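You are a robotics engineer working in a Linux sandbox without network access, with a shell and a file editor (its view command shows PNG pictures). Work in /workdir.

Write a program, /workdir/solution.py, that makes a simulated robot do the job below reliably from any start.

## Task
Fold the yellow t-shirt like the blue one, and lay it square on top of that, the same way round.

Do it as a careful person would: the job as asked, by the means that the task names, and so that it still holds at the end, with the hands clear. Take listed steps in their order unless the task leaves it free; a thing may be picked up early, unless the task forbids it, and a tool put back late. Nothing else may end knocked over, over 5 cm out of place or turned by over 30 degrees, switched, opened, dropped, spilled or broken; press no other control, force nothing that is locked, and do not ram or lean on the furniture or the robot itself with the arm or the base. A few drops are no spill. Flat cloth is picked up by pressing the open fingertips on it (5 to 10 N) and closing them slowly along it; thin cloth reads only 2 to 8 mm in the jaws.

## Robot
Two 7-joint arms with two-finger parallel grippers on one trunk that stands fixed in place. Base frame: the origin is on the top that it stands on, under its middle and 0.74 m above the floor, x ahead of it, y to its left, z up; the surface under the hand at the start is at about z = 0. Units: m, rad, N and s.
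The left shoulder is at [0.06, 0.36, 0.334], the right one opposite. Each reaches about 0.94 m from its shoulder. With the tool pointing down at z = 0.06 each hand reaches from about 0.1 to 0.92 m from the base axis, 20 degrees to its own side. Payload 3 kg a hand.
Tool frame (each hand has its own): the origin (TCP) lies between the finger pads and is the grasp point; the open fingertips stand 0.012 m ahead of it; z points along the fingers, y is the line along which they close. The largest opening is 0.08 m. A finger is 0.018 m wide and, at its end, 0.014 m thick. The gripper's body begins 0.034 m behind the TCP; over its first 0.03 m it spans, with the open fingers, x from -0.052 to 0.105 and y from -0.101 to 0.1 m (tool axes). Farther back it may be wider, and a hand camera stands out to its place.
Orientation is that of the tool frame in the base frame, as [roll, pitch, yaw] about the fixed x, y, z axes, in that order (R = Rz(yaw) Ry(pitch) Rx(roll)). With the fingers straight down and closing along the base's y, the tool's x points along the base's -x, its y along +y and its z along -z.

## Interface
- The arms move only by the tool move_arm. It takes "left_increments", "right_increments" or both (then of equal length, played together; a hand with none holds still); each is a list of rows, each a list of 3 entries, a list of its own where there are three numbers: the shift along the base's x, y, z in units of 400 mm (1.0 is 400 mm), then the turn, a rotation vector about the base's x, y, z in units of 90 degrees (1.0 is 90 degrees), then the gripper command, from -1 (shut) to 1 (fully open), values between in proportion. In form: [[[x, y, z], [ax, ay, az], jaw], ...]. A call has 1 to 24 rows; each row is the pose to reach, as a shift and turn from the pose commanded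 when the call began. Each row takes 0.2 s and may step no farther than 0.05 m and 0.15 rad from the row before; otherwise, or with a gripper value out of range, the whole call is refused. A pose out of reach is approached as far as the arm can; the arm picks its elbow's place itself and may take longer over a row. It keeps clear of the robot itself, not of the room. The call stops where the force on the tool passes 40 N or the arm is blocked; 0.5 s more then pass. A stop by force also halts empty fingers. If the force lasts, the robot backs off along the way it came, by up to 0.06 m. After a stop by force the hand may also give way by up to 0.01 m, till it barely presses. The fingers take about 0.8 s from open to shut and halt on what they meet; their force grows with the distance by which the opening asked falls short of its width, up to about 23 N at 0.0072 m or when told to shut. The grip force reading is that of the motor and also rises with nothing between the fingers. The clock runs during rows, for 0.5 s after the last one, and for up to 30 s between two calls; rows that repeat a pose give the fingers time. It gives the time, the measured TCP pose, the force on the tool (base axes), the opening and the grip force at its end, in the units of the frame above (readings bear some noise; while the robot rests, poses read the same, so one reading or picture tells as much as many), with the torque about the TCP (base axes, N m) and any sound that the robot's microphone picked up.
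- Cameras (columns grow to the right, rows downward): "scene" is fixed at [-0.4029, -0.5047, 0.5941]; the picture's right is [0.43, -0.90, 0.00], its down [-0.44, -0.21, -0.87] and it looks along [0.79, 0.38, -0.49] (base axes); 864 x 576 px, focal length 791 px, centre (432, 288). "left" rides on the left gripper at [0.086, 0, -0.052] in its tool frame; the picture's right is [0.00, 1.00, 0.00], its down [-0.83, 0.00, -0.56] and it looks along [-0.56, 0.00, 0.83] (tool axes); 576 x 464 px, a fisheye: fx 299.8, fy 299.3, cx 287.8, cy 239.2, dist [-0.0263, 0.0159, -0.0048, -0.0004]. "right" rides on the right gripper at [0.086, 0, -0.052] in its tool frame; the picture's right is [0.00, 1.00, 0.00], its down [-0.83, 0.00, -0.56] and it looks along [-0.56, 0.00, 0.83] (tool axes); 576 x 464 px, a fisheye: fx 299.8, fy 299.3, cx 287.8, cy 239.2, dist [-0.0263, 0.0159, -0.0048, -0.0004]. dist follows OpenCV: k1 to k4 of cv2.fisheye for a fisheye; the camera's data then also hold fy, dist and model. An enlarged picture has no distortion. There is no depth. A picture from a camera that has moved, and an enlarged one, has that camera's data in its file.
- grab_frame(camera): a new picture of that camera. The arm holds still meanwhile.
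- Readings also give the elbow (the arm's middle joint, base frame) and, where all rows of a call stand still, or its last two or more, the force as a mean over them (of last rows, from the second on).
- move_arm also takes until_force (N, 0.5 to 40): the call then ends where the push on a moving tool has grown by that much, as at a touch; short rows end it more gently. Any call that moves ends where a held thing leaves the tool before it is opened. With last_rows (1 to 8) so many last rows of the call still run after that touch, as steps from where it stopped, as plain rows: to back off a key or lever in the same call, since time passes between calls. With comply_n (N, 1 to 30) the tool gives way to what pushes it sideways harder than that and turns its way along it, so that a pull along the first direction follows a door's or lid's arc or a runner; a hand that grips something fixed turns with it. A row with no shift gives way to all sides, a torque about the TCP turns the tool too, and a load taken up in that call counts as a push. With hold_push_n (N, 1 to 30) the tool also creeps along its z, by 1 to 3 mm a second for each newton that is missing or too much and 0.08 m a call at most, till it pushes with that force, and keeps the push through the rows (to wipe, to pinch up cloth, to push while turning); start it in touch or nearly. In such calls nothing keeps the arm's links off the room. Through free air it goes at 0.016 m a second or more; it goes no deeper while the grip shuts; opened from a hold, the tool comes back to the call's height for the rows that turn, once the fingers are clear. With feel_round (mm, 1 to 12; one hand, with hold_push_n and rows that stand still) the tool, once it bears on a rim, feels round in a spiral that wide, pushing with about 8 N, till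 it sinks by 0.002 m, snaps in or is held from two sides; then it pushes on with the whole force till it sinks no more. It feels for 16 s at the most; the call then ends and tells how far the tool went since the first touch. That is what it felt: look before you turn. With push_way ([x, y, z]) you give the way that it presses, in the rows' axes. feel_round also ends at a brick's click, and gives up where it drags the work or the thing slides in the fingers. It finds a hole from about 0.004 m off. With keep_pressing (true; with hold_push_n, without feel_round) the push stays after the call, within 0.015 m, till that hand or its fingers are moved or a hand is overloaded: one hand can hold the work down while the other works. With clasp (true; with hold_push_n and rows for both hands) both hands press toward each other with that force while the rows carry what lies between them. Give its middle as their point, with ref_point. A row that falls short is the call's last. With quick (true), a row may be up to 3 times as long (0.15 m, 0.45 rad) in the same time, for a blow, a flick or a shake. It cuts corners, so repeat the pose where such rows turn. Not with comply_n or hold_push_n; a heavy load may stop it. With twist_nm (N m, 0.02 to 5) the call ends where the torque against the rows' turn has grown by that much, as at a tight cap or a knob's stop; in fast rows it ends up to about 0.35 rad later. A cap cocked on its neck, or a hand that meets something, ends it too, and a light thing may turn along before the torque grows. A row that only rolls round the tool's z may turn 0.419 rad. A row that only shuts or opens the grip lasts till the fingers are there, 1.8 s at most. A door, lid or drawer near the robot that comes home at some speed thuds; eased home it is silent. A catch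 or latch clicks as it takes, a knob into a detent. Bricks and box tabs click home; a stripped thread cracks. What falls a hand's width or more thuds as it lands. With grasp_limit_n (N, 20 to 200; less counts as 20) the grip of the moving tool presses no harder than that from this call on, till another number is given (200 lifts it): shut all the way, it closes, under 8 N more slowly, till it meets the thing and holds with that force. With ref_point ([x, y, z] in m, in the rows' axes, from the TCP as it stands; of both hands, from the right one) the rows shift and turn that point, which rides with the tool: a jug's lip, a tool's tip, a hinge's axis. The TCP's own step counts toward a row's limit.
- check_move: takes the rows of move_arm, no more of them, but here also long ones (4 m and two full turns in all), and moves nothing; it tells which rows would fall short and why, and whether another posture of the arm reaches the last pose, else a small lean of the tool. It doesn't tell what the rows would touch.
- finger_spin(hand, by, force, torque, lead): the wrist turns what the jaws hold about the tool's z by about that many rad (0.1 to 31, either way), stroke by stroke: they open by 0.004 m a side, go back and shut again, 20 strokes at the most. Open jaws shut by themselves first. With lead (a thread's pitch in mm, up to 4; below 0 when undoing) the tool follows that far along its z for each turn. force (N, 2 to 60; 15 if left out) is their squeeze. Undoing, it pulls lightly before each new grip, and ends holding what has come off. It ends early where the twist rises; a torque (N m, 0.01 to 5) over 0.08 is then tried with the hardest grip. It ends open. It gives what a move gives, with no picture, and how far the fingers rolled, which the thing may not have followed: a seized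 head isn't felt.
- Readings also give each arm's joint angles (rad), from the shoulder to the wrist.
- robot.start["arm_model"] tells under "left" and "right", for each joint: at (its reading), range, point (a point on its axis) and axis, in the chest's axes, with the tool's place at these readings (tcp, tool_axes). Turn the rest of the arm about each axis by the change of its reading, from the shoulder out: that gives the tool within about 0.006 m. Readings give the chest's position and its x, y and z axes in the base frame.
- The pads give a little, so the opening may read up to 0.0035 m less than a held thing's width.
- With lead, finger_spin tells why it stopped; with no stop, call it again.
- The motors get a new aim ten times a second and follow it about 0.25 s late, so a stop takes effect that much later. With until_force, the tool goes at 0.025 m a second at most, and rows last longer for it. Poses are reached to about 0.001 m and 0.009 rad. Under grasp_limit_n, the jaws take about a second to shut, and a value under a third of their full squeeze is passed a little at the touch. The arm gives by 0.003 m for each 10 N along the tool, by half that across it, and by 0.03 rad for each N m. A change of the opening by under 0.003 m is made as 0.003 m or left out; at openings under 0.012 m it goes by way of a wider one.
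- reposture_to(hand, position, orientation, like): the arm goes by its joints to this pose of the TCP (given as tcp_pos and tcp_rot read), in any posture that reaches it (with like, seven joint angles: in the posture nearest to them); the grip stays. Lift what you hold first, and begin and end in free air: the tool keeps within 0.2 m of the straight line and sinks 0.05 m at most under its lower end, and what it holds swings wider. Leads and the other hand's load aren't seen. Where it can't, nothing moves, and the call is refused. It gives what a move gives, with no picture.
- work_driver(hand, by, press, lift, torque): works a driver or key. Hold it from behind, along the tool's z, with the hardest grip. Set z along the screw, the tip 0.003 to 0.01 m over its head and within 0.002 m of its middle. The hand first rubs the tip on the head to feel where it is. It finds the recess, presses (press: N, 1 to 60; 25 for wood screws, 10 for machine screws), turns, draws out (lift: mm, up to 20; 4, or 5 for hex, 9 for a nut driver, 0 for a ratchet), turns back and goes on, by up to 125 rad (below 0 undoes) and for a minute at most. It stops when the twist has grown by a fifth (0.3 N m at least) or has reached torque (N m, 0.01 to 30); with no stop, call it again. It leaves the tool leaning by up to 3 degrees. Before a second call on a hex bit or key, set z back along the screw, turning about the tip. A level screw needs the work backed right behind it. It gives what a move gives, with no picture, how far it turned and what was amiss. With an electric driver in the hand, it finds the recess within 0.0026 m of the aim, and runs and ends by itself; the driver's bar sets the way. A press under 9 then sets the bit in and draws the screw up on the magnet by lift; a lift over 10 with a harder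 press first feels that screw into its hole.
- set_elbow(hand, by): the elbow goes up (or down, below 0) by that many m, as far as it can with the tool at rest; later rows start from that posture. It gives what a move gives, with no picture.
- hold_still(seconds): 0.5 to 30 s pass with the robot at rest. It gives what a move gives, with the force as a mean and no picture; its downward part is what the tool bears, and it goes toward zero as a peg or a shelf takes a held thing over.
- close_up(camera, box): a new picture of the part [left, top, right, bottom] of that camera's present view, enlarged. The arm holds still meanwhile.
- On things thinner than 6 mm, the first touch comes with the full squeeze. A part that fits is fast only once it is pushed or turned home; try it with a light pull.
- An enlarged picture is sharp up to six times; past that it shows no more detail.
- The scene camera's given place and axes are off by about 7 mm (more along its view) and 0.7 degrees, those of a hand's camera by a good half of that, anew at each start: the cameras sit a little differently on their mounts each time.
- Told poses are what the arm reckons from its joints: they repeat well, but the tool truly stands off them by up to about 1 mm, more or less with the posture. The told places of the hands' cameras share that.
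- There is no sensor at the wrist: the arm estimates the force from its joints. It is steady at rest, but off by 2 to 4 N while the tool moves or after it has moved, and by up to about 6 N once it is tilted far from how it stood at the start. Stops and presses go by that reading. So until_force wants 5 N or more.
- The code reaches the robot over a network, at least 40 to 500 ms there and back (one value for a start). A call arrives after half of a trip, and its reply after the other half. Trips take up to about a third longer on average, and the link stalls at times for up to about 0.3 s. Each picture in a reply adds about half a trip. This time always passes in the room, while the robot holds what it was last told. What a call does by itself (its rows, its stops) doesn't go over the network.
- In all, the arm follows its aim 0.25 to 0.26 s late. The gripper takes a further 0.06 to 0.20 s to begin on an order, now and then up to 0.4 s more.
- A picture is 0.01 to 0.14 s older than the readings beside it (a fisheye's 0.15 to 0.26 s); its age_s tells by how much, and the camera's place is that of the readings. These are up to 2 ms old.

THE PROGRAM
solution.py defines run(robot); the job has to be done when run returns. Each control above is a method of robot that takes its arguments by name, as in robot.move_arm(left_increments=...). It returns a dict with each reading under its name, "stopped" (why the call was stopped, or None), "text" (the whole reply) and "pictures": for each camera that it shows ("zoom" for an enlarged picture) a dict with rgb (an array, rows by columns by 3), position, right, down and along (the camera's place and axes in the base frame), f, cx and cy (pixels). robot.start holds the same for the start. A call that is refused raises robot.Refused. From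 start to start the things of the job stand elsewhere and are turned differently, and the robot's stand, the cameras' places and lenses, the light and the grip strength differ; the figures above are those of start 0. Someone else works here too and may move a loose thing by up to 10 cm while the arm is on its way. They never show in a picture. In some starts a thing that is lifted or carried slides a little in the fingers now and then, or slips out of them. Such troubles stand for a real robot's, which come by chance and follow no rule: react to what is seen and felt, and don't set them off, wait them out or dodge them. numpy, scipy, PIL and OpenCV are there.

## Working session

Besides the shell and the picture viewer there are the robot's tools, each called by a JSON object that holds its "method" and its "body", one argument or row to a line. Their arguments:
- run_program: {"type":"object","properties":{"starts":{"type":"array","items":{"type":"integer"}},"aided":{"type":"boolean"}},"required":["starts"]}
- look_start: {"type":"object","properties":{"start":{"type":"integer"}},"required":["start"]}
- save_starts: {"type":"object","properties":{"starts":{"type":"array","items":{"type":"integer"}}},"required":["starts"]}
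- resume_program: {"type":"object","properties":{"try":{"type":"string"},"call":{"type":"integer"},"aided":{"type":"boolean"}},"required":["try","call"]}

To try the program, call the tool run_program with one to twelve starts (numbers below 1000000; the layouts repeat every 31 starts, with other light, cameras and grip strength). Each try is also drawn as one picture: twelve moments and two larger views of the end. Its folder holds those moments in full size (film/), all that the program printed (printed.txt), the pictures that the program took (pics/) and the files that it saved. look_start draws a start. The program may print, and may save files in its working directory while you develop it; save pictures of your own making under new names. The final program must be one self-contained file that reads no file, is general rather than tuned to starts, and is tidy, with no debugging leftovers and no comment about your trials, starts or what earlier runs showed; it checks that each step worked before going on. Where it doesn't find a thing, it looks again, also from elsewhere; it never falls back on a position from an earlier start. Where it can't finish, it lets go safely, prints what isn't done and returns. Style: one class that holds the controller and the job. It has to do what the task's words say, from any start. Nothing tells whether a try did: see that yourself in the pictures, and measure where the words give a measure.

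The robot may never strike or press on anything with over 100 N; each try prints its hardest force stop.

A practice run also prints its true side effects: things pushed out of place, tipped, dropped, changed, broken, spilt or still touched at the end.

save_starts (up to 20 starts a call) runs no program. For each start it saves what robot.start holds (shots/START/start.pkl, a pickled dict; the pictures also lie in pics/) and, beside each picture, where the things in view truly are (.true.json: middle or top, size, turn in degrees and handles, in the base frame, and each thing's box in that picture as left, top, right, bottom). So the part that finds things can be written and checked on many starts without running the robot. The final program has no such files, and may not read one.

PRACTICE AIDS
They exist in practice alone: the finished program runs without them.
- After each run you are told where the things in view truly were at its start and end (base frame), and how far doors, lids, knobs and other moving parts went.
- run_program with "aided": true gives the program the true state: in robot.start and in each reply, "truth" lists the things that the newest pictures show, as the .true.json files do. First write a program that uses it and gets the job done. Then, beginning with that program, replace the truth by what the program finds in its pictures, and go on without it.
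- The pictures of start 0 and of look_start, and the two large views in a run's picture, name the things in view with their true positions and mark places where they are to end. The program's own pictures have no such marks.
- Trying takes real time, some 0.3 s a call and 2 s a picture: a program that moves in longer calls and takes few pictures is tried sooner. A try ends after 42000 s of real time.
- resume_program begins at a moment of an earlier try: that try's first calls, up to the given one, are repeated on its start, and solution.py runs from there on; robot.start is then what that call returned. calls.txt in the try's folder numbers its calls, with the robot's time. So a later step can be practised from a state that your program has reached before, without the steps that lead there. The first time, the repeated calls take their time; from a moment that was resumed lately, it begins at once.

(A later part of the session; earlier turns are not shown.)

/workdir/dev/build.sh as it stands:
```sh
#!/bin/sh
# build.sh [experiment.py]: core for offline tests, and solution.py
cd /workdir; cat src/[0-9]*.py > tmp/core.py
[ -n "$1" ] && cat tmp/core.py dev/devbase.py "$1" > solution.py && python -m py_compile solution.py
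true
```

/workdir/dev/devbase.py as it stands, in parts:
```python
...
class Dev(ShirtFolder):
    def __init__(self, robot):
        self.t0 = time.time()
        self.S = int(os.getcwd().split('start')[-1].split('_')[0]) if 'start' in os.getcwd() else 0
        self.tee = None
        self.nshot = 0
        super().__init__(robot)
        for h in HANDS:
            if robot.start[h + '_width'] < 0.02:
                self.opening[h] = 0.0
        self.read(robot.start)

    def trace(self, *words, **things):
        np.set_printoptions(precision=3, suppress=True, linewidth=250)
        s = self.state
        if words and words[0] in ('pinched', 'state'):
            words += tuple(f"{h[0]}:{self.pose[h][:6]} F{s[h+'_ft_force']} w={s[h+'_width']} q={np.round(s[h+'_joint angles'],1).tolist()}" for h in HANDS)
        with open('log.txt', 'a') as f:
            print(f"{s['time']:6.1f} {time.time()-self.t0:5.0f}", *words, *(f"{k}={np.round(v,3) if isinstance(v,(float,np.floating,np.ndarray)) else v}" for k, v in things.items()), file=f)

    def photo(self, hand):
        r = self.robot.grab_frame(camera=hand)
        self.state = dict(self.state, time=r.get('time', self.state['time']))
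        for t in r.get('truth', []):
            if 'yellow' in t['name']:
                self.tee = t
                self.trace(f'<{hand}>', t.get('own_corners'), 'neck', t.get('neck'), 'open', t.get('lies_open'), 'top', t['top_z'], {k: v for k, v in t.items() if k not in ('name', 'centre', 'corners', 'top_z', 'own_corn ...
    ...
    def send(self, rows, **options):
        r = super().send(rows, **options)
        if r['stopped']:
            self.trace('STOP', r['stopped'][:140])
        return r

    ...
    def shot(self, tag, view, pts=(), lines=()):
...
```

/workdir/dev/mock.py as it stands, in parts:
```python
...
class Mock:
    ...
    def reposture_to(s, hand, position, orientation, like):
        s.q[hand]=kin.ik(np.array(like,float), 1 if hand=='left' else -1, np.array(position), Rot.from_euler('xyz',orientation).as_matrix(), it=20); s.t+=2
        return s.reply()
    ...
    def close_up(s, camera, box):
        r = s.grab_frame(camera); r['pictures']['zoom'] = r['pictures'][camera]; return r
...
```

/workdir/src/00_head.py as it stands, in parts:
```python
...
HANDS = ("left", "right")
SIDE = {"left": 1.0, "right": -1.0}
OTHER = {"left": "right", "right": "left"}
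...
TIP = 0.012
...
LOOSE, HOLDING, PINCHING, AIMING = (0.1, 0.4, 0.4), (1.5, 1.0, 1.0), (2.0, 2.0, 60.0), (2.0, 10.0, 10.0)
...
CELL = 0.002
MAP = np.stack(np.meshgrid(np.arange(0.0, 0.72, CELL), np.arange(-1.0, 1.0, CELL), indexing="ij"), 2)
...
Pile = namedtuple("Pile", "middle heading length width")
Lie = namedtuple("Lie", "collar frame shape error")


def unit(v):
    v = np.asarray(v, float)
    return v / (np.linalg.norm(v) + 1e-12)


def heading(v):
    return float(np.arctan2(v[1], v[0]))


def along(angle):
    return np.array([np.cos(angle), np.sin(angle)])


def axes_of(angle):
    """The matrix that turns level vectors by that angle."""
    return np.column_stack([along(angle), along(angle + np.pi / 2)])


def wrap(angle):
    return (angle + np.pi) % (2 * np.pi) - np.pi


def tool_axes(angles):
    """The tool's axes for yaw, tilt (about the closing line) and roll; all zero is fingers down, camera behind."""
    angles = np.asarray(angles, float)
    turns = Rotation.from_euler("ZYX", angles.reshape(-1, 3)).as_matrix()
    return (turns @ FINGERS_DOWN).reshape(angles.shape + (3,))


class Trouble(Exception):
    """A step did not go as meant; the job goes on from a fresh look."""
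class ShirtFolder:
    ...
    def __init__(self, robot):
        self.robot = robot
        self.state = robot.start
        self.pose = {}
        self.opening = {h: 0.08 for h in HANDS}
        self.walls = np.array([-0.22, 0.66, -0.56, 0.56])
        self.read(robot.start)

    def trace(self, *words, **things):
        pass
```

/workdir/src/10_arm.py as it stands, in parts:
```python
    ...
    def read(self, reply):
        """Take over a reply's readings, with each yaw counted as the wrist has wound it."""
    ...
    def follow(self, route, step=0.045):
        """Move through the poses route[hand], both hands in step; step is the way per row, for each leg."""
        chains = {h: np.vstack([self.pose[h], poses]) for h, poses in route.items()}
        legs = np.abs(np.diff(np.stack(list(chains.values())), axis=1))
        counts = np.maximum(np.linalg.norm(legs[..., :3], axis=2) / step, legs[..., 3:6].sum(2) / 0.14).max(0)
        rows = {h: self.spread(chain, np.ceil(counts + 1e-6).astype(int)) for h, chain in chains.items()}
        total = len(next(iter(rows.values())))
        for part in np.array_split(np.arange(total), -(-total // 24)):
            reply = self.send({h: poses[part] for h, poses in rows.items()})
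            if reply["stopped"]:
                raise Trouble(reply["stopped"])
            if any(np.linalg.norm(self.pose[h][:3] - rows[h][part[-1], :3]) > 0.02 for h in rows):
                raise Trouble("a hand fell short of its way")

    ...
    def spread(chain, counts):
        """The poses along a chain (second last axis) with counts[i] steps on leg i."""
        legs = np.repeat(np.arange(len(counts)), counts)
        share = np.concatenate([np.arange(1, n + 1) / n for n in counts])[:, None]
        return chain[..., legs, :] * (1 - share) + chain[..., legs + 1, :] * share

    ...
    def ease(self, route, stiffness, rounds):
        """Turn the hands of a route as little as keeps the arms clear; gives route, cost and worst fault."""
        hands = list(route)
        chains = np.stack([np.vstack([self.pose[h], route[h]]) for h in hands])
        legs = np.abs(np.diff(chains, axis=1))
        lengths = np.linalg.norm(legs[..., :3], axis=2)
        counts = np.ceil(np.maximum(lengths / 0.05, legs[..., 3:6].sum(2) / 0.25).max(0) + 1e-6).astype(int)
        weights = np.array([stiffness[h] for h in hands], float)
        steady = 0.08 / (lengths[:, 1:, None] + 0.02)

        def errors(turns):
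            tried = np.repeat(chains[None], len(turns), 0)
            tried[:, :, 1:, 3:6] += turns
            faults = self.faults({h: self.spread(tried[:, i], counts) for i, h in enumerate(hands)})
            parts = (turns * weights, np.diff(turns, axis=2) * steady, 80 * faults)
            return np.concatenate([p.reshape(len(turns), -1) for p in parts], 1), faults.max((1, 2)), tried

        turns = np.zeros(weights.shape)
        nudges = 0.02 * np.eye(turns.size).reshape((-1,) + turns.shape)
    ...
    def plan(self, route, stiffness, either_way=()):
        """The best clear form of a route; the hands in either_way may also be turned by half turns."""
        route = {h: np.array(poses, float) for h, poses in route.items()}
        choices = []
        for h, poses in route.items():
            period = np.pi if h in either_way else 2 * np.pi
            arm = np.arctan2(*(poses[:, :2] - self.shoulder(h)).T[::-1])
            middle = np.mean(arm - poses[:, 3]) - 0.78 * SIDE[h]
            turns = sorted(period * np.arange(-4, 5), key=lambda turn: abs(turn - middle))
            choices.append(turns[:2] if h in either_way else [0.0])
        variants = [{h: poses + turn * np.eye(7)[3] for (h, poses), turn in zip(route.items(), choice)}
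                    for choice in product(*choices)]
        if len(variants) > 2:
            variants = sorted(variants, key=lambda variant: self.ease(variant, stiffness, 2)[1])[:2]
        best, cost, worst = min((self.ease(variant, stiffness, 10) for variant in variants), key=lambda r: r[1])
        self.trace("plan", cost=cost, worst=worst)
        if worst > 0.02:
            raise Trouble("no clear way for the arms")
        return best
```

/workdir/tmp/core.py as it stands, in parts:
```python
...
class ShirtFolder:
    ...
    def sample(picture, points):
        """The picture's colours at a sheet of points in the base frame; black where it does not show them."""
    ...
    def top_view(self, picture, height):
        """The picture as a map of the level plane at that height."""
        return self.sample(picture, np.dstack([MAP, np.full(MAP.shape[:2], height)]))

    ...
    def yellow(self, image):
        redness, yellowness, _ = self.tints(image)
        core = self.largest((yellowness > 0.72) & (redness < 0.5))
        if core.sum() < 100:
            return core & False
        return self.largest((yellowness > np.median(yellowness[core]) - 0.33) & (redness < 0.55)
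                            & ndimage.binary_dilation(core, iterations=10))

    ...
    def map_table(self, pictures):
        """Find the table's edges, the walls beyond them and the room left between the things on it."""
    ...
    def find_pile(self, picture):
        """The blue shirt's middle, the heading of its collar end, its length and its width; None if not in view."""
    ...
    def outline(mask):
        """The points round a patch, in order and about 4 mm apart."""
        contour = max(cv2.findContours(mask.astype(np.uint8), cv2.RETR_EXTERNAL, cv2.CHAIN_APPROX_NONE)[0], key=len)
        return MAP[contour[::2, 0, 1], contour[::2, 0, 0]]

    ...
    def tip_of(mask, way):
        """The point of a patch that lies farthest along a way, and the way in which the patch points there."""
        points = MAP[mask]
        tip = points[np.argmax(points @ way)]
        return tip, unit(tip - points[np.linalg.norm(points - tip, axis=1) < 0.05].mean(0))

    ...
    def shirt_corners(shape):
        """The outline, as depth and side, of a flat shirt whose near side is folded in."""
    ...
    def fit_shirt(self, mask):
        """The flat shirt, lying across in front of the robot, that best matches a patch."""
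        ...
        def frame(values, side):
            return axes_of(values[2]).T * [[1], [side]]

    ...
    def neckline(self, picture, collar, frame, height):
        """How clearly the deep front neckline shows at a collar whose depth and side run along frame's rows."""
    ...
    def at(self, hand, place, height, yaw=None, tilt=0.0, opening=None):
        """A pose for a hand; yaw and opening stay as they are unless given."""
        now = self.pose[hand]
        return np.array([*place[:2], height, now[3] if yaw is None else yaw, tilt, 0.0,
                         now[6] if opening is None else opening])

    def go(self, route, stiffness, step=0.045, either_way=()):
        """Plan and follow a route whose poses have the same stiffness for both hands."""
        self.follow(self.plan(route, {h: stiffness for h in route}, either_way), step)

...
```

View /workdir/tmp/a.png

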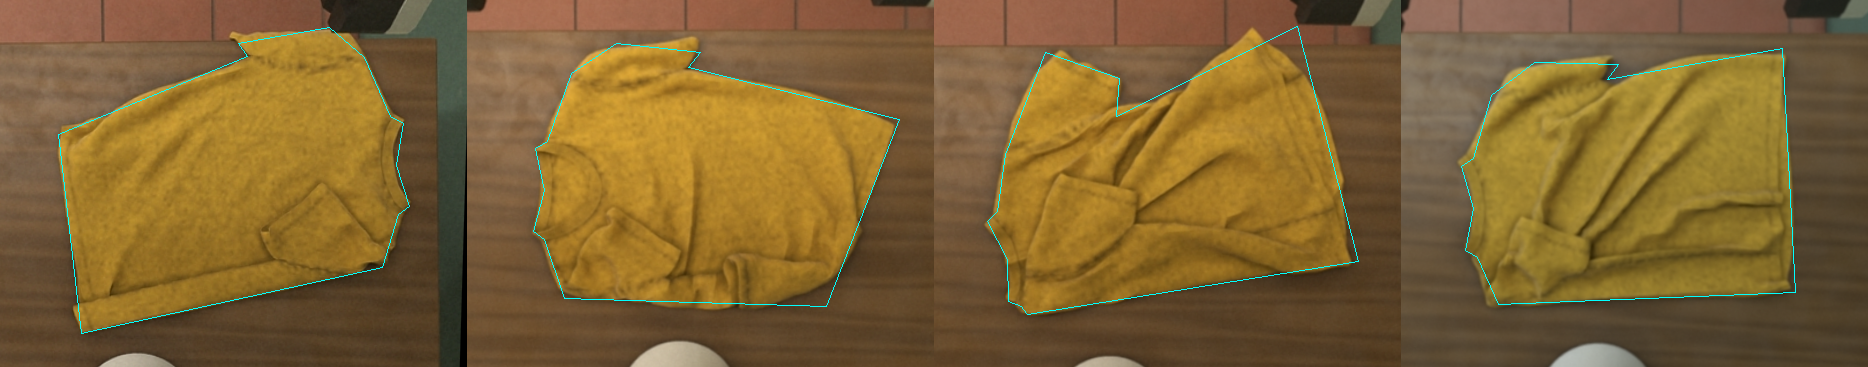

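```bash
cd /workdir; cat > src/30_cloth.py <<'E'

    # ------------------------------------------------------------ hands at work

    def at(self, hand, place, height, yaw=None, tilt=0.0, opening=None):
        """A pose for a hand; yaw and opening stay as they are unless given."""
        now = self.pose[hand]
        return np.array([*place[:2], height, now[3] if yaw is None else yaw, tilt, 0.0,
                         now[6] if opening is None else opening])

    def go(self, route, stiffness, step=0.045):
        """Plan and follow a route whose poses have the same stiffness for both hands."""
        self.follow(self.plan(route, {h: stiffness for h in route}), step)

    def reach(self, hand, place):
        """How awkward a place on the table is for a hand: 0 where it is neither too near nor too far."""
        radius = np.linalg.norm(np.asarray(place) - self.shoulder(hand), axis=-1)
        crowding = 0.24 - np.linalg.norm(np.asarray(place) - self.shoulder(OTHER[hand]), axis=-1)
        return np.maximum(0, np.maximum.reduce([0.33 - radius, radius - 0.77, crowding]))

    def park(self, over=None):
        """Raise both hands to look down, each at its half of the table or the nearer one at a place; gives that hand."""
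        places = {h: (0.38, 0.34 * SIDE[h]) for h in HANDS}
        near = None if over is None else HANDS[int(over[1] < 0)]
        if near:
            places[near] = (np.clip(over[0] + 0.03, 0.36, 0.42), over[1])
            places[OTHER[near]] = (0.38, -SIDE[near] * max(0.34, 0.42 - abs(over[1])))
        self.go({h: [np.r_[self.pose[h][:2], max(self.pose[h][2], 0.15), self.pose[h][3:]],
                     self.at(h, places[h], 0.52, yaw=0.0, tilt=0.35, opening=0.08)] for h in HANDS}, [LOOSE, AIMING])
        for h in HANDS:
            if abs(self.state[h + "_joint angles"][2]) > 0.5:
                self.straighten(h, self.pose[h])
        return near

    def straighten(self, hand, pose):
        """Go to a pose by the joints, with the elbow upright."""
        turn = heading(pose[:2] - self.shoulder(hand)) * -SIDE[hand]
        orientation = Rotation.from_matrix(tool_axes(pose[3:6])).as_euler("xyz")
        try:
            self.read(self.robot.reposture_to(hand=hand, position=pose[:3].tolist(), orientation=orientation.tolist(),
                                              like=[turn, -0.4, 0, 2.0, 0, 2.0, turn]))
        except self.robot.Refused:
            pass

    def take(self, grips, onward=None, stiffness=(), either_way=HANDS):
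        """Pinch the cloth, in postures that suit the way onward (rows of x, y, z, turn); gives that way's poses."""
        route = {}
        for h, grip in grips.items():
            yaw = heading(grip.out) + np.pi / 2
            route[h] = [self.at(h, grip.place, grip.level + rise, yaw, opening=grip.gap) for rise in (0.1, 0.03)]
            route[h] += [self.at(h, row, row[2], yaw + row[3], opening=0.0) for row in (onward or {}).get(h, ())]
        route = self.plan(route, {h: [LOOSE, PINCHING, *stiffness] for h in route}, either_way)
        self.follow({h: poses[:2] for h, poses in route.items()})
        self.press({h: grip.level for h, grip in grips.items()})
        rows = {}
        for h, grip in grips.items():
            share = np.array([0.2, 0.4, 0.6, 0.8, 1.0, 1.0, 1.0, 1.0])
            rows[h] = np.tile(self.pose[h], (len(share), 1))
            rows[h][:, 6] *= 1 - share
            rows[h][:, :2] -= np.outer(np.minimum(share, 0.85) * grip.gap / 2 * grip.anchored, grip.out)
            rows[h] = rows[h][[0, 1, 2, 3, 4, 7]]
        self.send(rows)
        self.trace("pinched")
        if not all(self.holds(h) for h in grips):
            raise Trouble("a pinch came up empty")
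        return {h: poses[2:] for h, poses in route.items()}

    def press(self, levels):
        """Lower the open fingertips in small steps till they bear on the cloth with 5 to 10 N."""
        idle = {h: self.state[h + "_ft_force"][2] for h in levels}
        drops = {h: self.pose[h][2] - level - TIP - 0.0035 for h, level in levels.items()}
        shares = np.array([0.5, 0.75, 0.9, 1.0])
        for _ in range(8):
            self.send({h: self.pose[h] - np.outer(shares * drop, np.eye(7)[2]) for h, drop in drops.items()})
            pushes = {h: self.state[h + "_ft_force"][2] - idle[h] for h in levels}
            self.trace("press", z=np.array([self.pose[h][2] for h in levels]) * 1000, push=np.array(list(pushes.values())))
            drops = {h: np.clip((8 - push) * 0.0003, -0.003, 0.003) for h, push in pushes.items() if not 5 <= push <= 11}
            shares = np.ones(1)
            if not drops:
                return

    def holds(self, hand):
        return self.opening[hand] == 0 and self.state[hand + "_width"] > 0.0008

    def release(self, hands, opening=0.04):
        self.send({h: np.r_[self.pose[h][:6], opening][None] for h in hands})

    def stretch(self):
        """Draw the hands apart till the cloth between them is taut; gives their distance without the stretch."""
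        hand = min(HANDS, key=lambda h: abs(self.pose[h][1]))
        way = unit(self.pose[hand][:3] - self.pose[OTHER[hand]][:3])
        reply = self.send({hand: self.pose[hand] + np.outer(np.arange(1, 9) * 0.02, np.r_[way, 0, 0, 0, 0])},
                          until_force=5)
        self.trace("state", span=np.linalg.norm(self.pose["left"][:3] - self.pose["right"][:3]))
        if not (reply["stopped"] and all(self.holds(h) for h in HANDS)):
            raise Trouble("the cloth did not come taut")
        return 0.92 * np.linalg.norm(self.pose["left"][:3] - self.pose["right"][:3])

    def find_spot(self, span, cloth):
        """Where to lay cloth held by two hands: their middle and the heading in which it trails away from them.

        cloth lists its points as distance outward from the hands and to their left."""
        x, y, angle = (g.ravel() for g in np.meshgrid(np.arange(0.16, 0.4, 0.01), np.arange(-0.6, 0.6, 0.01),
                                                      np.arange(-0.3, 0.31, 0.1)))
        out = along(angle).T

        def place(outward, left):
            return np.column_stack([x, y]) + outward * out + left * out[:, ::-1] * [-1, 1]

        cost = 0.01 * np.abs(angle) + 0.01 * np.abs(y)
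        far, right, left = self.table
        for point in cloth:
            points = place(*point)
            room = ndimage.map_coordinates(self.room, ((points - MAP[0, 0]) / CELL).T, order=0, mode="nearest")
            loose = point[0] > 0.25 and self.walls[1] > far + 0.1
            cost += np.maximum(0, 0.035 - room) + np.maximum(0, points[:, 0] - far + 0.03) * (0.3 if loose else 1.5)
        for h in HANDS:
            end, start = (place(outward, SIDE[h] * span / 2) for outward in (0.02, 0.32))
            cost += self.reach(h, end) + 0.5 * self.reach(h, start) + 0.3 * np.maximum(0, start[:, 0] - self.walls[1] + 0.1)
            cost += 2 * np.maximum(0, np.maximum(end[:, 1] - left, right - end[:, 1]) + 0.09)
        best = np.argmin(cost)
        self.trace("spot", x=x[best], y=y[best], angle=angle[best], cost=cost[best])
        return np.array([x[best], y[best]]), angle[best]

    def laying(self, spot, span, depth, turn):
        """The hands' way, as rows of x, y, z, turn, that hangs cloth free and trails it onto the table at a spot."""
        middle, angle = spot
        first = min(depth + 0.06, self.walls[1] - 0.06 - middle[0] - abs(np.sin(angle)) * span / 2)
        stations = [(first - 0.02, depth + 0.07), (first, depth + 0.01), (first - 0.07, depth - 0.035), (0.05, 0.04),
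                    (0.02, 0.018)]
        return {h: [(*(middle + axes_of(angle) @ [outward, SIDE[h] * span / 2]), height, turn)
                    for outward, height in stations] for h in HANDS}

    def lay(self, spot, span, depth):
        """Lay down what the two hands hold, and let go."""
        turn = wrap(spot[1] + np.pi / 2 - heading(self.pose["left"][:2] - self.pose["right"][:2]))
        way = self.laying(spot, span, depth, turn)
        route = self.plan({h: [self.at(h, row, row[2], self.pose[h][3] + row[3]) for row in way[h]] for h in HANDS},
                          {h: [HOLDING] * 5 for h in HANDS})
        self.set_down(route)

    def set_down(self, route):
        self.follow({h: poses[:-4] for h, poses in route.items()}, 0.04)
        self.trace("hanging")
        self.follow({h: poses[-4:] for h, poses in route.items()}, 0.03)
        self.release(route)
E
cat > src/40_job.py <<'E'

    # ------------------------------------------------------------------ the job

    def survey(self):
        """Map the table and find the pile."""
        self.park()
        pictures = {h: self.photo(h) for h in HANDS}
        self.map_table(pictures)
        piles = [(abs(pile.middle[1] - self.pose[h][1]), pile) for h in HANDS if (pile := self.find_pile(pictures[h]))]
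        self.pile = min(piles, key=lambda found: found[0])[1]
        view = np.where(MAP[..., 1:] > 0, *(self.top_view(pictures[h], 0.01) for h in HANDS))
        self.shirt_at = MAP[self.yellow(view)].mean(0)
        self.trace("survey", table=self.table, walls=self.walls, pile=self.pile, shirt=self.shirt_at)

    def look(self, height=0.004):
        """A sharp picture of the shirt from above, and its patch on the map."""
        hand = self.park(self.shirt_at)
        picture = self.robot.close_up(camera=hand, box=[108, 20, 468, 380])["pictures"]["zoom"]
        view = self.top_view(picture, height)
        mask = self.yellow(view)
        if not mask.any():
            raise Trouble("the shirt is not where it was")
        self.shirt_at = MAP[mask].mean(0)
        self.trace("look", view=view, hand=hand)
        return picture, mask

    def within(self, mask, point, inset):
        """The point of a patch nearest to one given that lies inset from its rim and clear of the table's edge."""
        points = MAP[(ndimage.distance_transform_edt(mask) * CELL >= inset) & (MAP[..., 0] < self.table[0] - 0.025)]
        return points[np.argmin(np.linalg.norm(points - point, axis=1))]

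    def hang_length(self, hand):
        """How far the shirt hangs below a hand, as the other hand's camera sees it."""
        picture, top = self.photo(OTHER[hand]), self.pose[hand][:3]
        across = np.r_[along(heading(top[:2] - picture["position"][:2]) + np.pi / 2), 0]
        drop, aside = np.meshgrid(np.arange(0, top[2] + 0.03, CELL), np.arange(-0.2, 0.2, CELL), indexing="ij")
        mask = self.yellow(self.sample(picture, top + aside[..., None] * across - drop[..., None] * [0, 0, 1]))
        return min(drop[mask].max(), 0.5) if mask.any() else 0.2

    def take_lowest(self, hand, spot):
        """Let the shirt hang from a hand, trail its lowest end onto the table and pinch that with the other hand."""
        other, side = OTHER[hand], SIDE[hand]
        watch = self.at(other, spot + [0.02, -side * 0.3], 0.34, side * np.pi / 2, tilt=-0.3, opening=0.08)
        aside = self.at(other, (max(self.pose[other][0], 0.36), -side * max(-side * self.pose[other][1], -side * watch[1])),
                        max(self.pose[other][2], 0.32))
        yaw = np.clip(self.pose[hand][3] * -side, 0.0, 2.0) * -side
        self.go({hand: [self.at(hand, (self.pose[hand][:2] + spot) / 2, max(0.3, self.pose[hand][2])),
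                        self.at(hand, spot, 0.55, yaw)], other: [aside, watch]}, [LOOSE, HOLDING])
        length = self.hang_length(hand)
        self.trace("state", length=length)
        self.go({hand: [self.at(hand, spot, min(length + 0.02, 0.54)),
                        self.at(hand, spot + [0.03, side * 0.25], max(length - 0.21, 0.08))],
                 other: [self.at(other, spot + [0.02, -side * 0.26], 0.32, tilt=0.0),
                         self.at(other, spot + [0.02, -side * 0.07], 0.24, tilt=0.25)]}, [LOOSE, HOLDING], 0.035)
        view = self.top_view(self.photo(other), 0.004)
        mask = self.yellow(view) & (np.linalg.norm(MAP - spot, axis=2) < 0.2)
        if not mask.any():
            raise Trouble("the shirt's end did not reach the table")
        tip, out = self.tip_of(mask, [0, -side])
        self.trace("tip", view=view, points=[tip])
        self.take({other: Grip(tip - 0.018 * out, out[::-1] * [-1, 1], 0.04, anchored=False)})
        return length

    def shake_out(self):
        """Work hand over hand to a sleeve and the opposite hem corner, and lay the shirt down from those."""
        _, mask = self.look(0.012)
        choices = [(self.reach(h, tip) + max(0, 0.06 - self.room[self.cell(tip)]) + max(0, tip[0] - self.table[0] + 0.05)
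                    + 0.01 * self.chance.random(), h, tip, out)
                   for tip, out in (self.tip_of(mask, along(a)) for a in np.arange(0, 6.2, 0.5)) for h in HANDS]
        _, hand, tip, out = min(choices, key=lambda choice: choice[0])
        self.take({hand: Grip(self.within(mask, tip - 0.02 * out, 0.005), out[::-1] * [-1, 1], 0.05, 0.002, False)})
        spots = np.column_stack([np.full(41, 0.38), np.linspace(-0.2, 0.2, 41)])
        spot = max(spots, key=lambda p: min(self.room[self.cell(p)], 0.15) - 0.2 * abs(p[1]))
        for turn in range(6):
            length = self.take_lowest(hand, spot)
            if turn and length > 0.42:
                middle = spot[1] + np.clip(spot[1], -0.1, 0.1)
                self.go({h: [self.at(h, self.pose[h], 0.15 + self.pose[h][2] / 2),
                             self.at(h, (0.42, middle + SIDE[h] * 0.2), 0.37)] for h in HANDS}, [LOOSE, HOLDING])
                span = self.stretch()
                if span > 0.43:
                    spot = self.find_spot(span, [(0, -span / 2), (0, -0.1), (0, 0), (0, 0.1), (0, span / 2), (0.23, -0.1), (0.23, 0.1)])
                    self.lay(spot, span - 0.01, 0.26)
                    self.shirt_at = spot[0] + 0.1 * along(spot[1])
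                    return spot
            self.release([hand], 0.07)
            hand = OTHER[hand]
        raise Trouble("the shirt does not hang by its corners")

    @staticmethod
    def cell(point):
        return tuple(np.clip(np.round((point - MAP[0, 0]) / CELL).astype(int), 0, np.array(MAP.shape[:2]) - 1))

    def side_spot(self, neck):
        """The spot for the shirt laid down from one side, with its neck to the left (1) or right (-1)."""
        body = [(outward, neck * left) for outward in (0, 0.22) for left in (-0.19, -0.1, 0, 0.1, 0.2)]
        return self.find_spot(0.35, body + [(0.3, neck * 0.11)])

    def turn_over(self, shoulder, hem, span=None):
        """Lift the shirt by a shoulder and the hem on that side, and trail it down with that side nearest."""
        neck = np.sign(shoulder.place[1] - hem.place[1])
        grips = dict(zip(HANDS, (shoulder, hem)[::int(neck)]))
        spot = self.side_spot(neck)
        apart = grips["left"].place - grips["right"].place
        turn = wrap(spot[1] + np.pi / 2 - heading(apart))
        first = span or max(np.linalg.norm(apart), 0.3)
        way = self.laying(spot, first, 0.3 if span else 0.34, turn)
        for h in HANDS:
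            way[h].insert(0, (*(0.6 * grips[h].place + 0.4 * np.array(way[h][0][:2])), 0.2, 0.4 * turn))
        route = self.take(grips, way, [HOLDING] * 6)
        if span:
            self.set_down(route)
        else:
            self.follow({h: poses[:2] for h, poses in route.items()})
            self.lay(spot, self.stretch(), 0.34)
        self.shirt_at = spot[0] + 0.13 * along(spot[1])

    def open_out(self, spot):
        """From the diagonal lie, lift the sleeve that points away and the hem corner on its side."""
        _, mask = self.look()
        rim = self.outline(mask)
        outward, left = ((rim - spot[0]) @ axes_of(spot[1])).T
        cuff, ends = np.argmax(outward), [np.argmax(way * left - 0.3 * outward) for way in (1, -1)]
        paths, hollows = [], []
        for end, other in (ends, ends[::-1]):
            step = 1 if (end - cuff) % len(rim) < (other - cuff) % len(rim) else -1
            paths.append(rim[(cuff + step * np.arange((step * (end - cuff)) % len(rim) + 1)) % len(rim)])
            chord = paths[-1][-1] - rim[cuff]
            inward = unit(chord[::-1] * [-1, 1]) * np.sign((rim[other] - rim[cuff]) @ (chord[::-1] * [-1, 1]))
            hollows.append(((paths[-1] - rim[cuff]) @ inward).max() - 0.2 * np.linalg.norm(chord))
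        to_hem, to_top = paths if hollows[0] > hollows[1] else paths[::-1]
        seam = to_top[np.argmax(np.linalg.norm(to_top - to_top[0], axis=1) > 0.11)]
        shoulder = self.within(mask, seam, 0.014)
        tip, out = self.tip_of(mask, unit(to_hem[-1] - to_top[-1]))
        hem = tip - 0.018 * out
        self.trace("open_out", hollows=np.array(hollows), points=[shoulder, hem, rim[cuff]])
        self.turn_over(Grip(shoulder, unit(seam - shoulder)[::-1] * [-1, 1], 0.04, anchored=False),
                       Grip(hem, out[::-1] * [-1, 1], 0.04, anchored=False))

    def lay_flat(self):
        """Turn the shirt over till it lies flat on its face with the near side folded in; gives how it lies."""
        for _ in range(4):
            picture, mask = self.look()
            lie = self.fit_shirt(mask)
            front = self.neckline(picture, lie.collar, lie.frame, 0.004)[0]
            corners = lie.collar + self.shirt_corners(lie.shape) @ lie.frame
            near_top, near_hem, far_pit, far_hem, near_length, far_length, _, sleeve = lie.shape
            self.trace("lie", shape=lie.shape, error=lie.error, front=front, lines=[corners])
            if lie.error > 0.012:
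                break
            if (front < 0.42 and lie.error < 0.006 and 0.07 < near_top < 0.11 and 0.2 < near_hem + far_hem < 0.26
                    and sleeve > 0.6):
                return lie, mask
            out = unit(corners[1] - corners[0])
            shoulder = self.within(mask, lie.collar + [0.04, 0.09] @ lie.frame, 0.012)
            corner = self.tip_of(mask & (np.linalg.norm(MAP - corners[1], axis=2) < 0.04) & (MAP[..., 0] < self.table[0]), out + lie.frame[0])[0]
            hem = self.within(mask, corner - self.hem_in * out - 0.014 * lie.frame[0], 0.011)
            self.trace("grips", points=[shoulder, hem])
            self.turn_over(Grip(shoulder, lie.frame[1], 0.04, anchored=False), Grip(hem, out, self.hem_gap, anchored=False),
                           np.clip(np.linalg.norm(shoulder - hem), 0.345, 0.36) + 0.005)
        raise Trouble("the shirt does not come to lie flat")

    def fold_far_side(self, lie, mask):
        """Fold the far hem corner and sleeve in, so that the shirt is as wide as the blue one."""
        corners = lie.collar + self.shirt_corners(lie.shape) @ lie.frame
        down = unit(corners[0] - corners[-1])
        out = down[::-1] * [-1, 1] * np.sign(lie.frame[1] @ (down[::-1] * [-1, 1]))
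        top = lie.collar + [0.03, np.clip(WIDTH - lie.shape[0], 0.08, 0.1)] @ lie.frame
        bottom = corners[0] + WIDTH * out
        out = unit(out - (out @ unit(bottom - top)) * unit(bottom - top))
        corner = self.tip_of(mask & (np.linalg.norm(MAP - corners[1], axis=2) < 0.04), out + down)[0]
        pair = [Grip(self.within(mask, corners[4], 0.016), out, 0.04), Grip(corner - 0.009 * out - 0.014 * down, out, 0.032)]
        grips, way = dict(zip(HANDS, sorted(pair, key=lambda grip: -grip.place[1]))), {}
        for h, grip in grips.items():
            held = grip.place - grip.gap / 2 * out
            radius = (held - top) @ out
            way[h] = [(*(held - radius * (1 - c) * out - 0.006 * (c < 0) * out), 0.022 + s * max(radius, 0.02), 0.0)
                      for c, s in ((0.55, 0.55), (0.0, 0.9), (-0.65, 0.55), (-1.0, 0.0))]
        self.trace("fold", points=[g.place for g in pair], lines=[[top, bottom]])
        self.follow(self.take(grips, way, [HOLDING] * 4), 0.025)
        self.let_fall(grips, -out)
        return down

    def let_fall(self, hands, onward):
        """Open the jaws while moving on, so that the pinched edge falls forward."""
        self.send({h: np.array([np.r_[self.pose[h][:2] + shift * onward, self.pose[h][2] + rise, self.pose[h][3:6], 0.025]
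                                for shift, rise in ((0, 0), (0, 0), (0.004, 0), (0.018, 0.003), (0.032, 0.01), (0.04, 0.03))])
                   for h in hands})

    def fold_in_half(self, down):
        """Carry the end that lies nearer to the robot's middle over the other; gives the collar end's heading and if it is on top."""
        _, mask = self.look(0.008)
        points = MAP[mask]
        angle = np.radians(cv2.minAreaRect(points.astype(np.float32))[2])
        down = max((along(angle + k * np.pi / 2) for k in range(4)), key=lambda way: way @ down)
        neck_first = abs((points.mean(0) - 0.2 * down)[1]) < abs((points.mean(0) + 0.2 * down)[1]) + 0.1
        out = -down if neck_first else down
        across = out[::-1] * [-1, 1] * np.sign(-out[1])
        depth, side = points @ out, points @ across
        last, first = np.percentile(depth, [0.3, 99.7])
        edges = np.percentile(side[np.abs(depth - first + 0.06) < 0.02], [1, 99]) + [0.022, -0.022]
        ends = np.percentile(side[np.abs(depth - last - 0.06) < 0.02], [1, 99])
        fold = (first + last) / 2 - 0.005 * (1 if neck_first else -1)
        inset = 0.034 if neck_first else 0.016
        near = HANDS[int(points.mean(0)[1] < 0)]
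        pull = np.clip(abs((last * out + edges[0] * across)[1]) - 0.38, 0, 0.3)
        options = []
        for order in ((OTHER[near], near), (near, OTHER[near])):
            grips, way = {}, {}
            for h, edge in zip(order, edges):
                grips[h] = Grip((first - inset) * out + edge * across, out, 0.045, 0.002)
                radius = first - inset - 0.0225 - fold
                stations = [(radius + pull / 2, 0.05, 0), (radius + pull, 0.055, 0)] if pull else []
                stations += [(pull + c * radius, 0.025 + s * radius, (1 - c) / 2) for c, s in
                             ((0.55, 0.6), (0.0, 0.9), (-0.55, 0.58), (-0.9, 0.2), (-1.03, 0.02))]
                way[h] = [(*((fold + d) * out + (edge + share * (ends.mean() - edges.mean())) * across), z, 0.0)
                          for d, z, share in stations]
            options.append((grips, way))
        grips, way = options[0]
        self.trace("half", neck_first=neck_first, pull=pull, length=first - last, edges=edges, ends=ends, points=[g.place for g in grips.values()])
        self.follow(self.take(grips, way, [HOLDING] * len(way[near])), 0.03)
        self.let_fall(grips, -out)
        self.shirt_at = (fold + pull - 0.1) * out + ends.mean() * across
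        return -out, neck_first
E
python - <<'E'
s=open('/workdir/src/00_head.py').read()
s=s.replace('''Lie = namedtuple("Lie", "collar frame shape error")
''','''Lie = namedtuple("Lie", "collar frame shape error")
# A pinch: where, the line along which the jaws close, their gap, the height under the cloth, and whether the finger
# at the back of that line keeps its place.
Grip = namedtuple("Grip", "place out gap level anchored", defaults=(0.0, True))
WIDTH = 0.184
''')
s=s.replace('''        self.read(robot.start)
''','''        self.chance = np.random.default_rng(0)
        self.read(robot.start)
''')
open('/workdir/src/00_head.py','w').write(s)
s=open('/workdir/src/10_arm.py').read()
s=s.replace('''            faults = self.faults({h: self.spread(tried[:, i], counts) for i, h in enumerate(hands)})
''','''            faults = self.faults({h: self.spread(tried[:, i], counts) for i, h in enumerate(hands)})
            faults = np.maximum(faults - present * 0.7 ** np.arange(faults.shape[1])[:, None], 0)
''')
s=s.replace('''        steady = 0.08 / (lengths[:, 1:, None] + 0.02)
''','''        steady = 0.08 / (lengths[:, 1:, None] + 0.02)
        present = self.faults({h: self.pose[h][None, None] for h in hands})
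''')
s=s.replace('''                raise Trouble("a hand fell short of its way")''','''                self.trace("short", reply["text"][:400])
                raise Trouble("a hand fell short of its way")''')
s=s.replace("            choices.append(turns[:2] if h in either_way else [0.0])","            choices.append(turns[:2] if h in either_way else turns[:1] if either_way else [0.0])")
open('/workdir/src/10_arm.py','w').write(s)

s=open('/workdir/dev/devbase.py').read()
s=s.replace('''        s = self.state
        if words''','''        s = self.state
        view, pts, lines = things.pop('view', None), things.pop('points', ()), things.pop('lines', ())
        if view is not None:
            self.view = view
        if words[0] == 'look':
            self.shot_y = self.shirt_at[1]
            self.photo(things.pop('hand'))
        if view is not None and words[0] != 'look' or len(pts) or len(lines):
            self.shot(words[0], self.view, pts, lines)
        if words[0] == 'hanging':
            self.photo('scene')
        if words''').replace("('pinched', 'state')","('pinched', 'state', 'hanging')")
s=s.replace("        self.nshot = 0\n","        self.nshot = 0\n        self.hem_in, self.hem_gap = [(0.046, 0.04), (0.04, 0.06), (0.044, 0.08)][self.S % 3]\n")
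open('/workdir/dev/devbase.py','w').write(s)
E
cat > dev/e7.py <<'E'


class X(Dev):
    def transfer(self, collar_way, collar_up):
        pic, mask = self.look(0.015)
        self.shot('packet', self.view)
        pts = MAP[mask]
        angle = np.radians(cv2.minAreaRect(pts.astype(np.float32))[2])
        e = max((along(angle + k * np.pi / 2) for k in range(4)), key=lambda w: -w @ collar_way)
        ac = e[::-1] * [-1, 1]
        d, s = np.percentile(pts @ e, [0.5, 99.5]), np.percentile(pts @ ac, [1, 99])
        self.trace('packet', size=np.array([d[1] - d[0], s[1] - s[0]]))
        p = (d[1] - 0.018) * e + s.mean() * ac
        pile = self.pile; u = -along(pile.heading)
        end = pile.middle + (0.107 - 0.04) * u
        hand = min(HANDS, key=lambda h: self.reach(h, p) + self.reach(h, end) + self.reach(h, end - 0.2 * u))
        turn = wrap(heading(u) - heading(e if collar_up else -e))
        way = [(*(p - 0.1 * e), 0.14, 0), (*(p - 0.17 * e), 0.27, 0), (*(end - 0.21 * u), 0.29, turn), (*(end - 0.21 * u), 0.245, turn), (*(end - 0.16 * u), 0.215, turn), (*(end - 0.03 * u), 0.085, turn), (*end, 0.066, turn)]
        o = OTHER[hand]
        self.go({o: [self.at(o, (0.3, SIDE[o] * 0.62), 0.5)]}, [LOOSE])
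        route = self.take({hand: Grip(p, e, 0.05, 0.005)}, {hand: way}, [HOLDING] * 7)
        self.set_down(route)
        self.shirt_at = pile.middle
        self.look(0.055); self.shot('final', self.view)

    def job(self):
        self.survey()
        self.open_out(self.shake_out())
        down = self.fold_far_side(*self.lay_flat())
        self.transfer(*self.fold_in_half(down))


def run(robot):
    x = X(robot)
    try:
        x.job()
    except Trouble as e:
        x.trace('state', 'TROUBLE', e)
        print('trouble', e)
E
dev/build.sh dev/e7.py && echo built
```

```text
built
```

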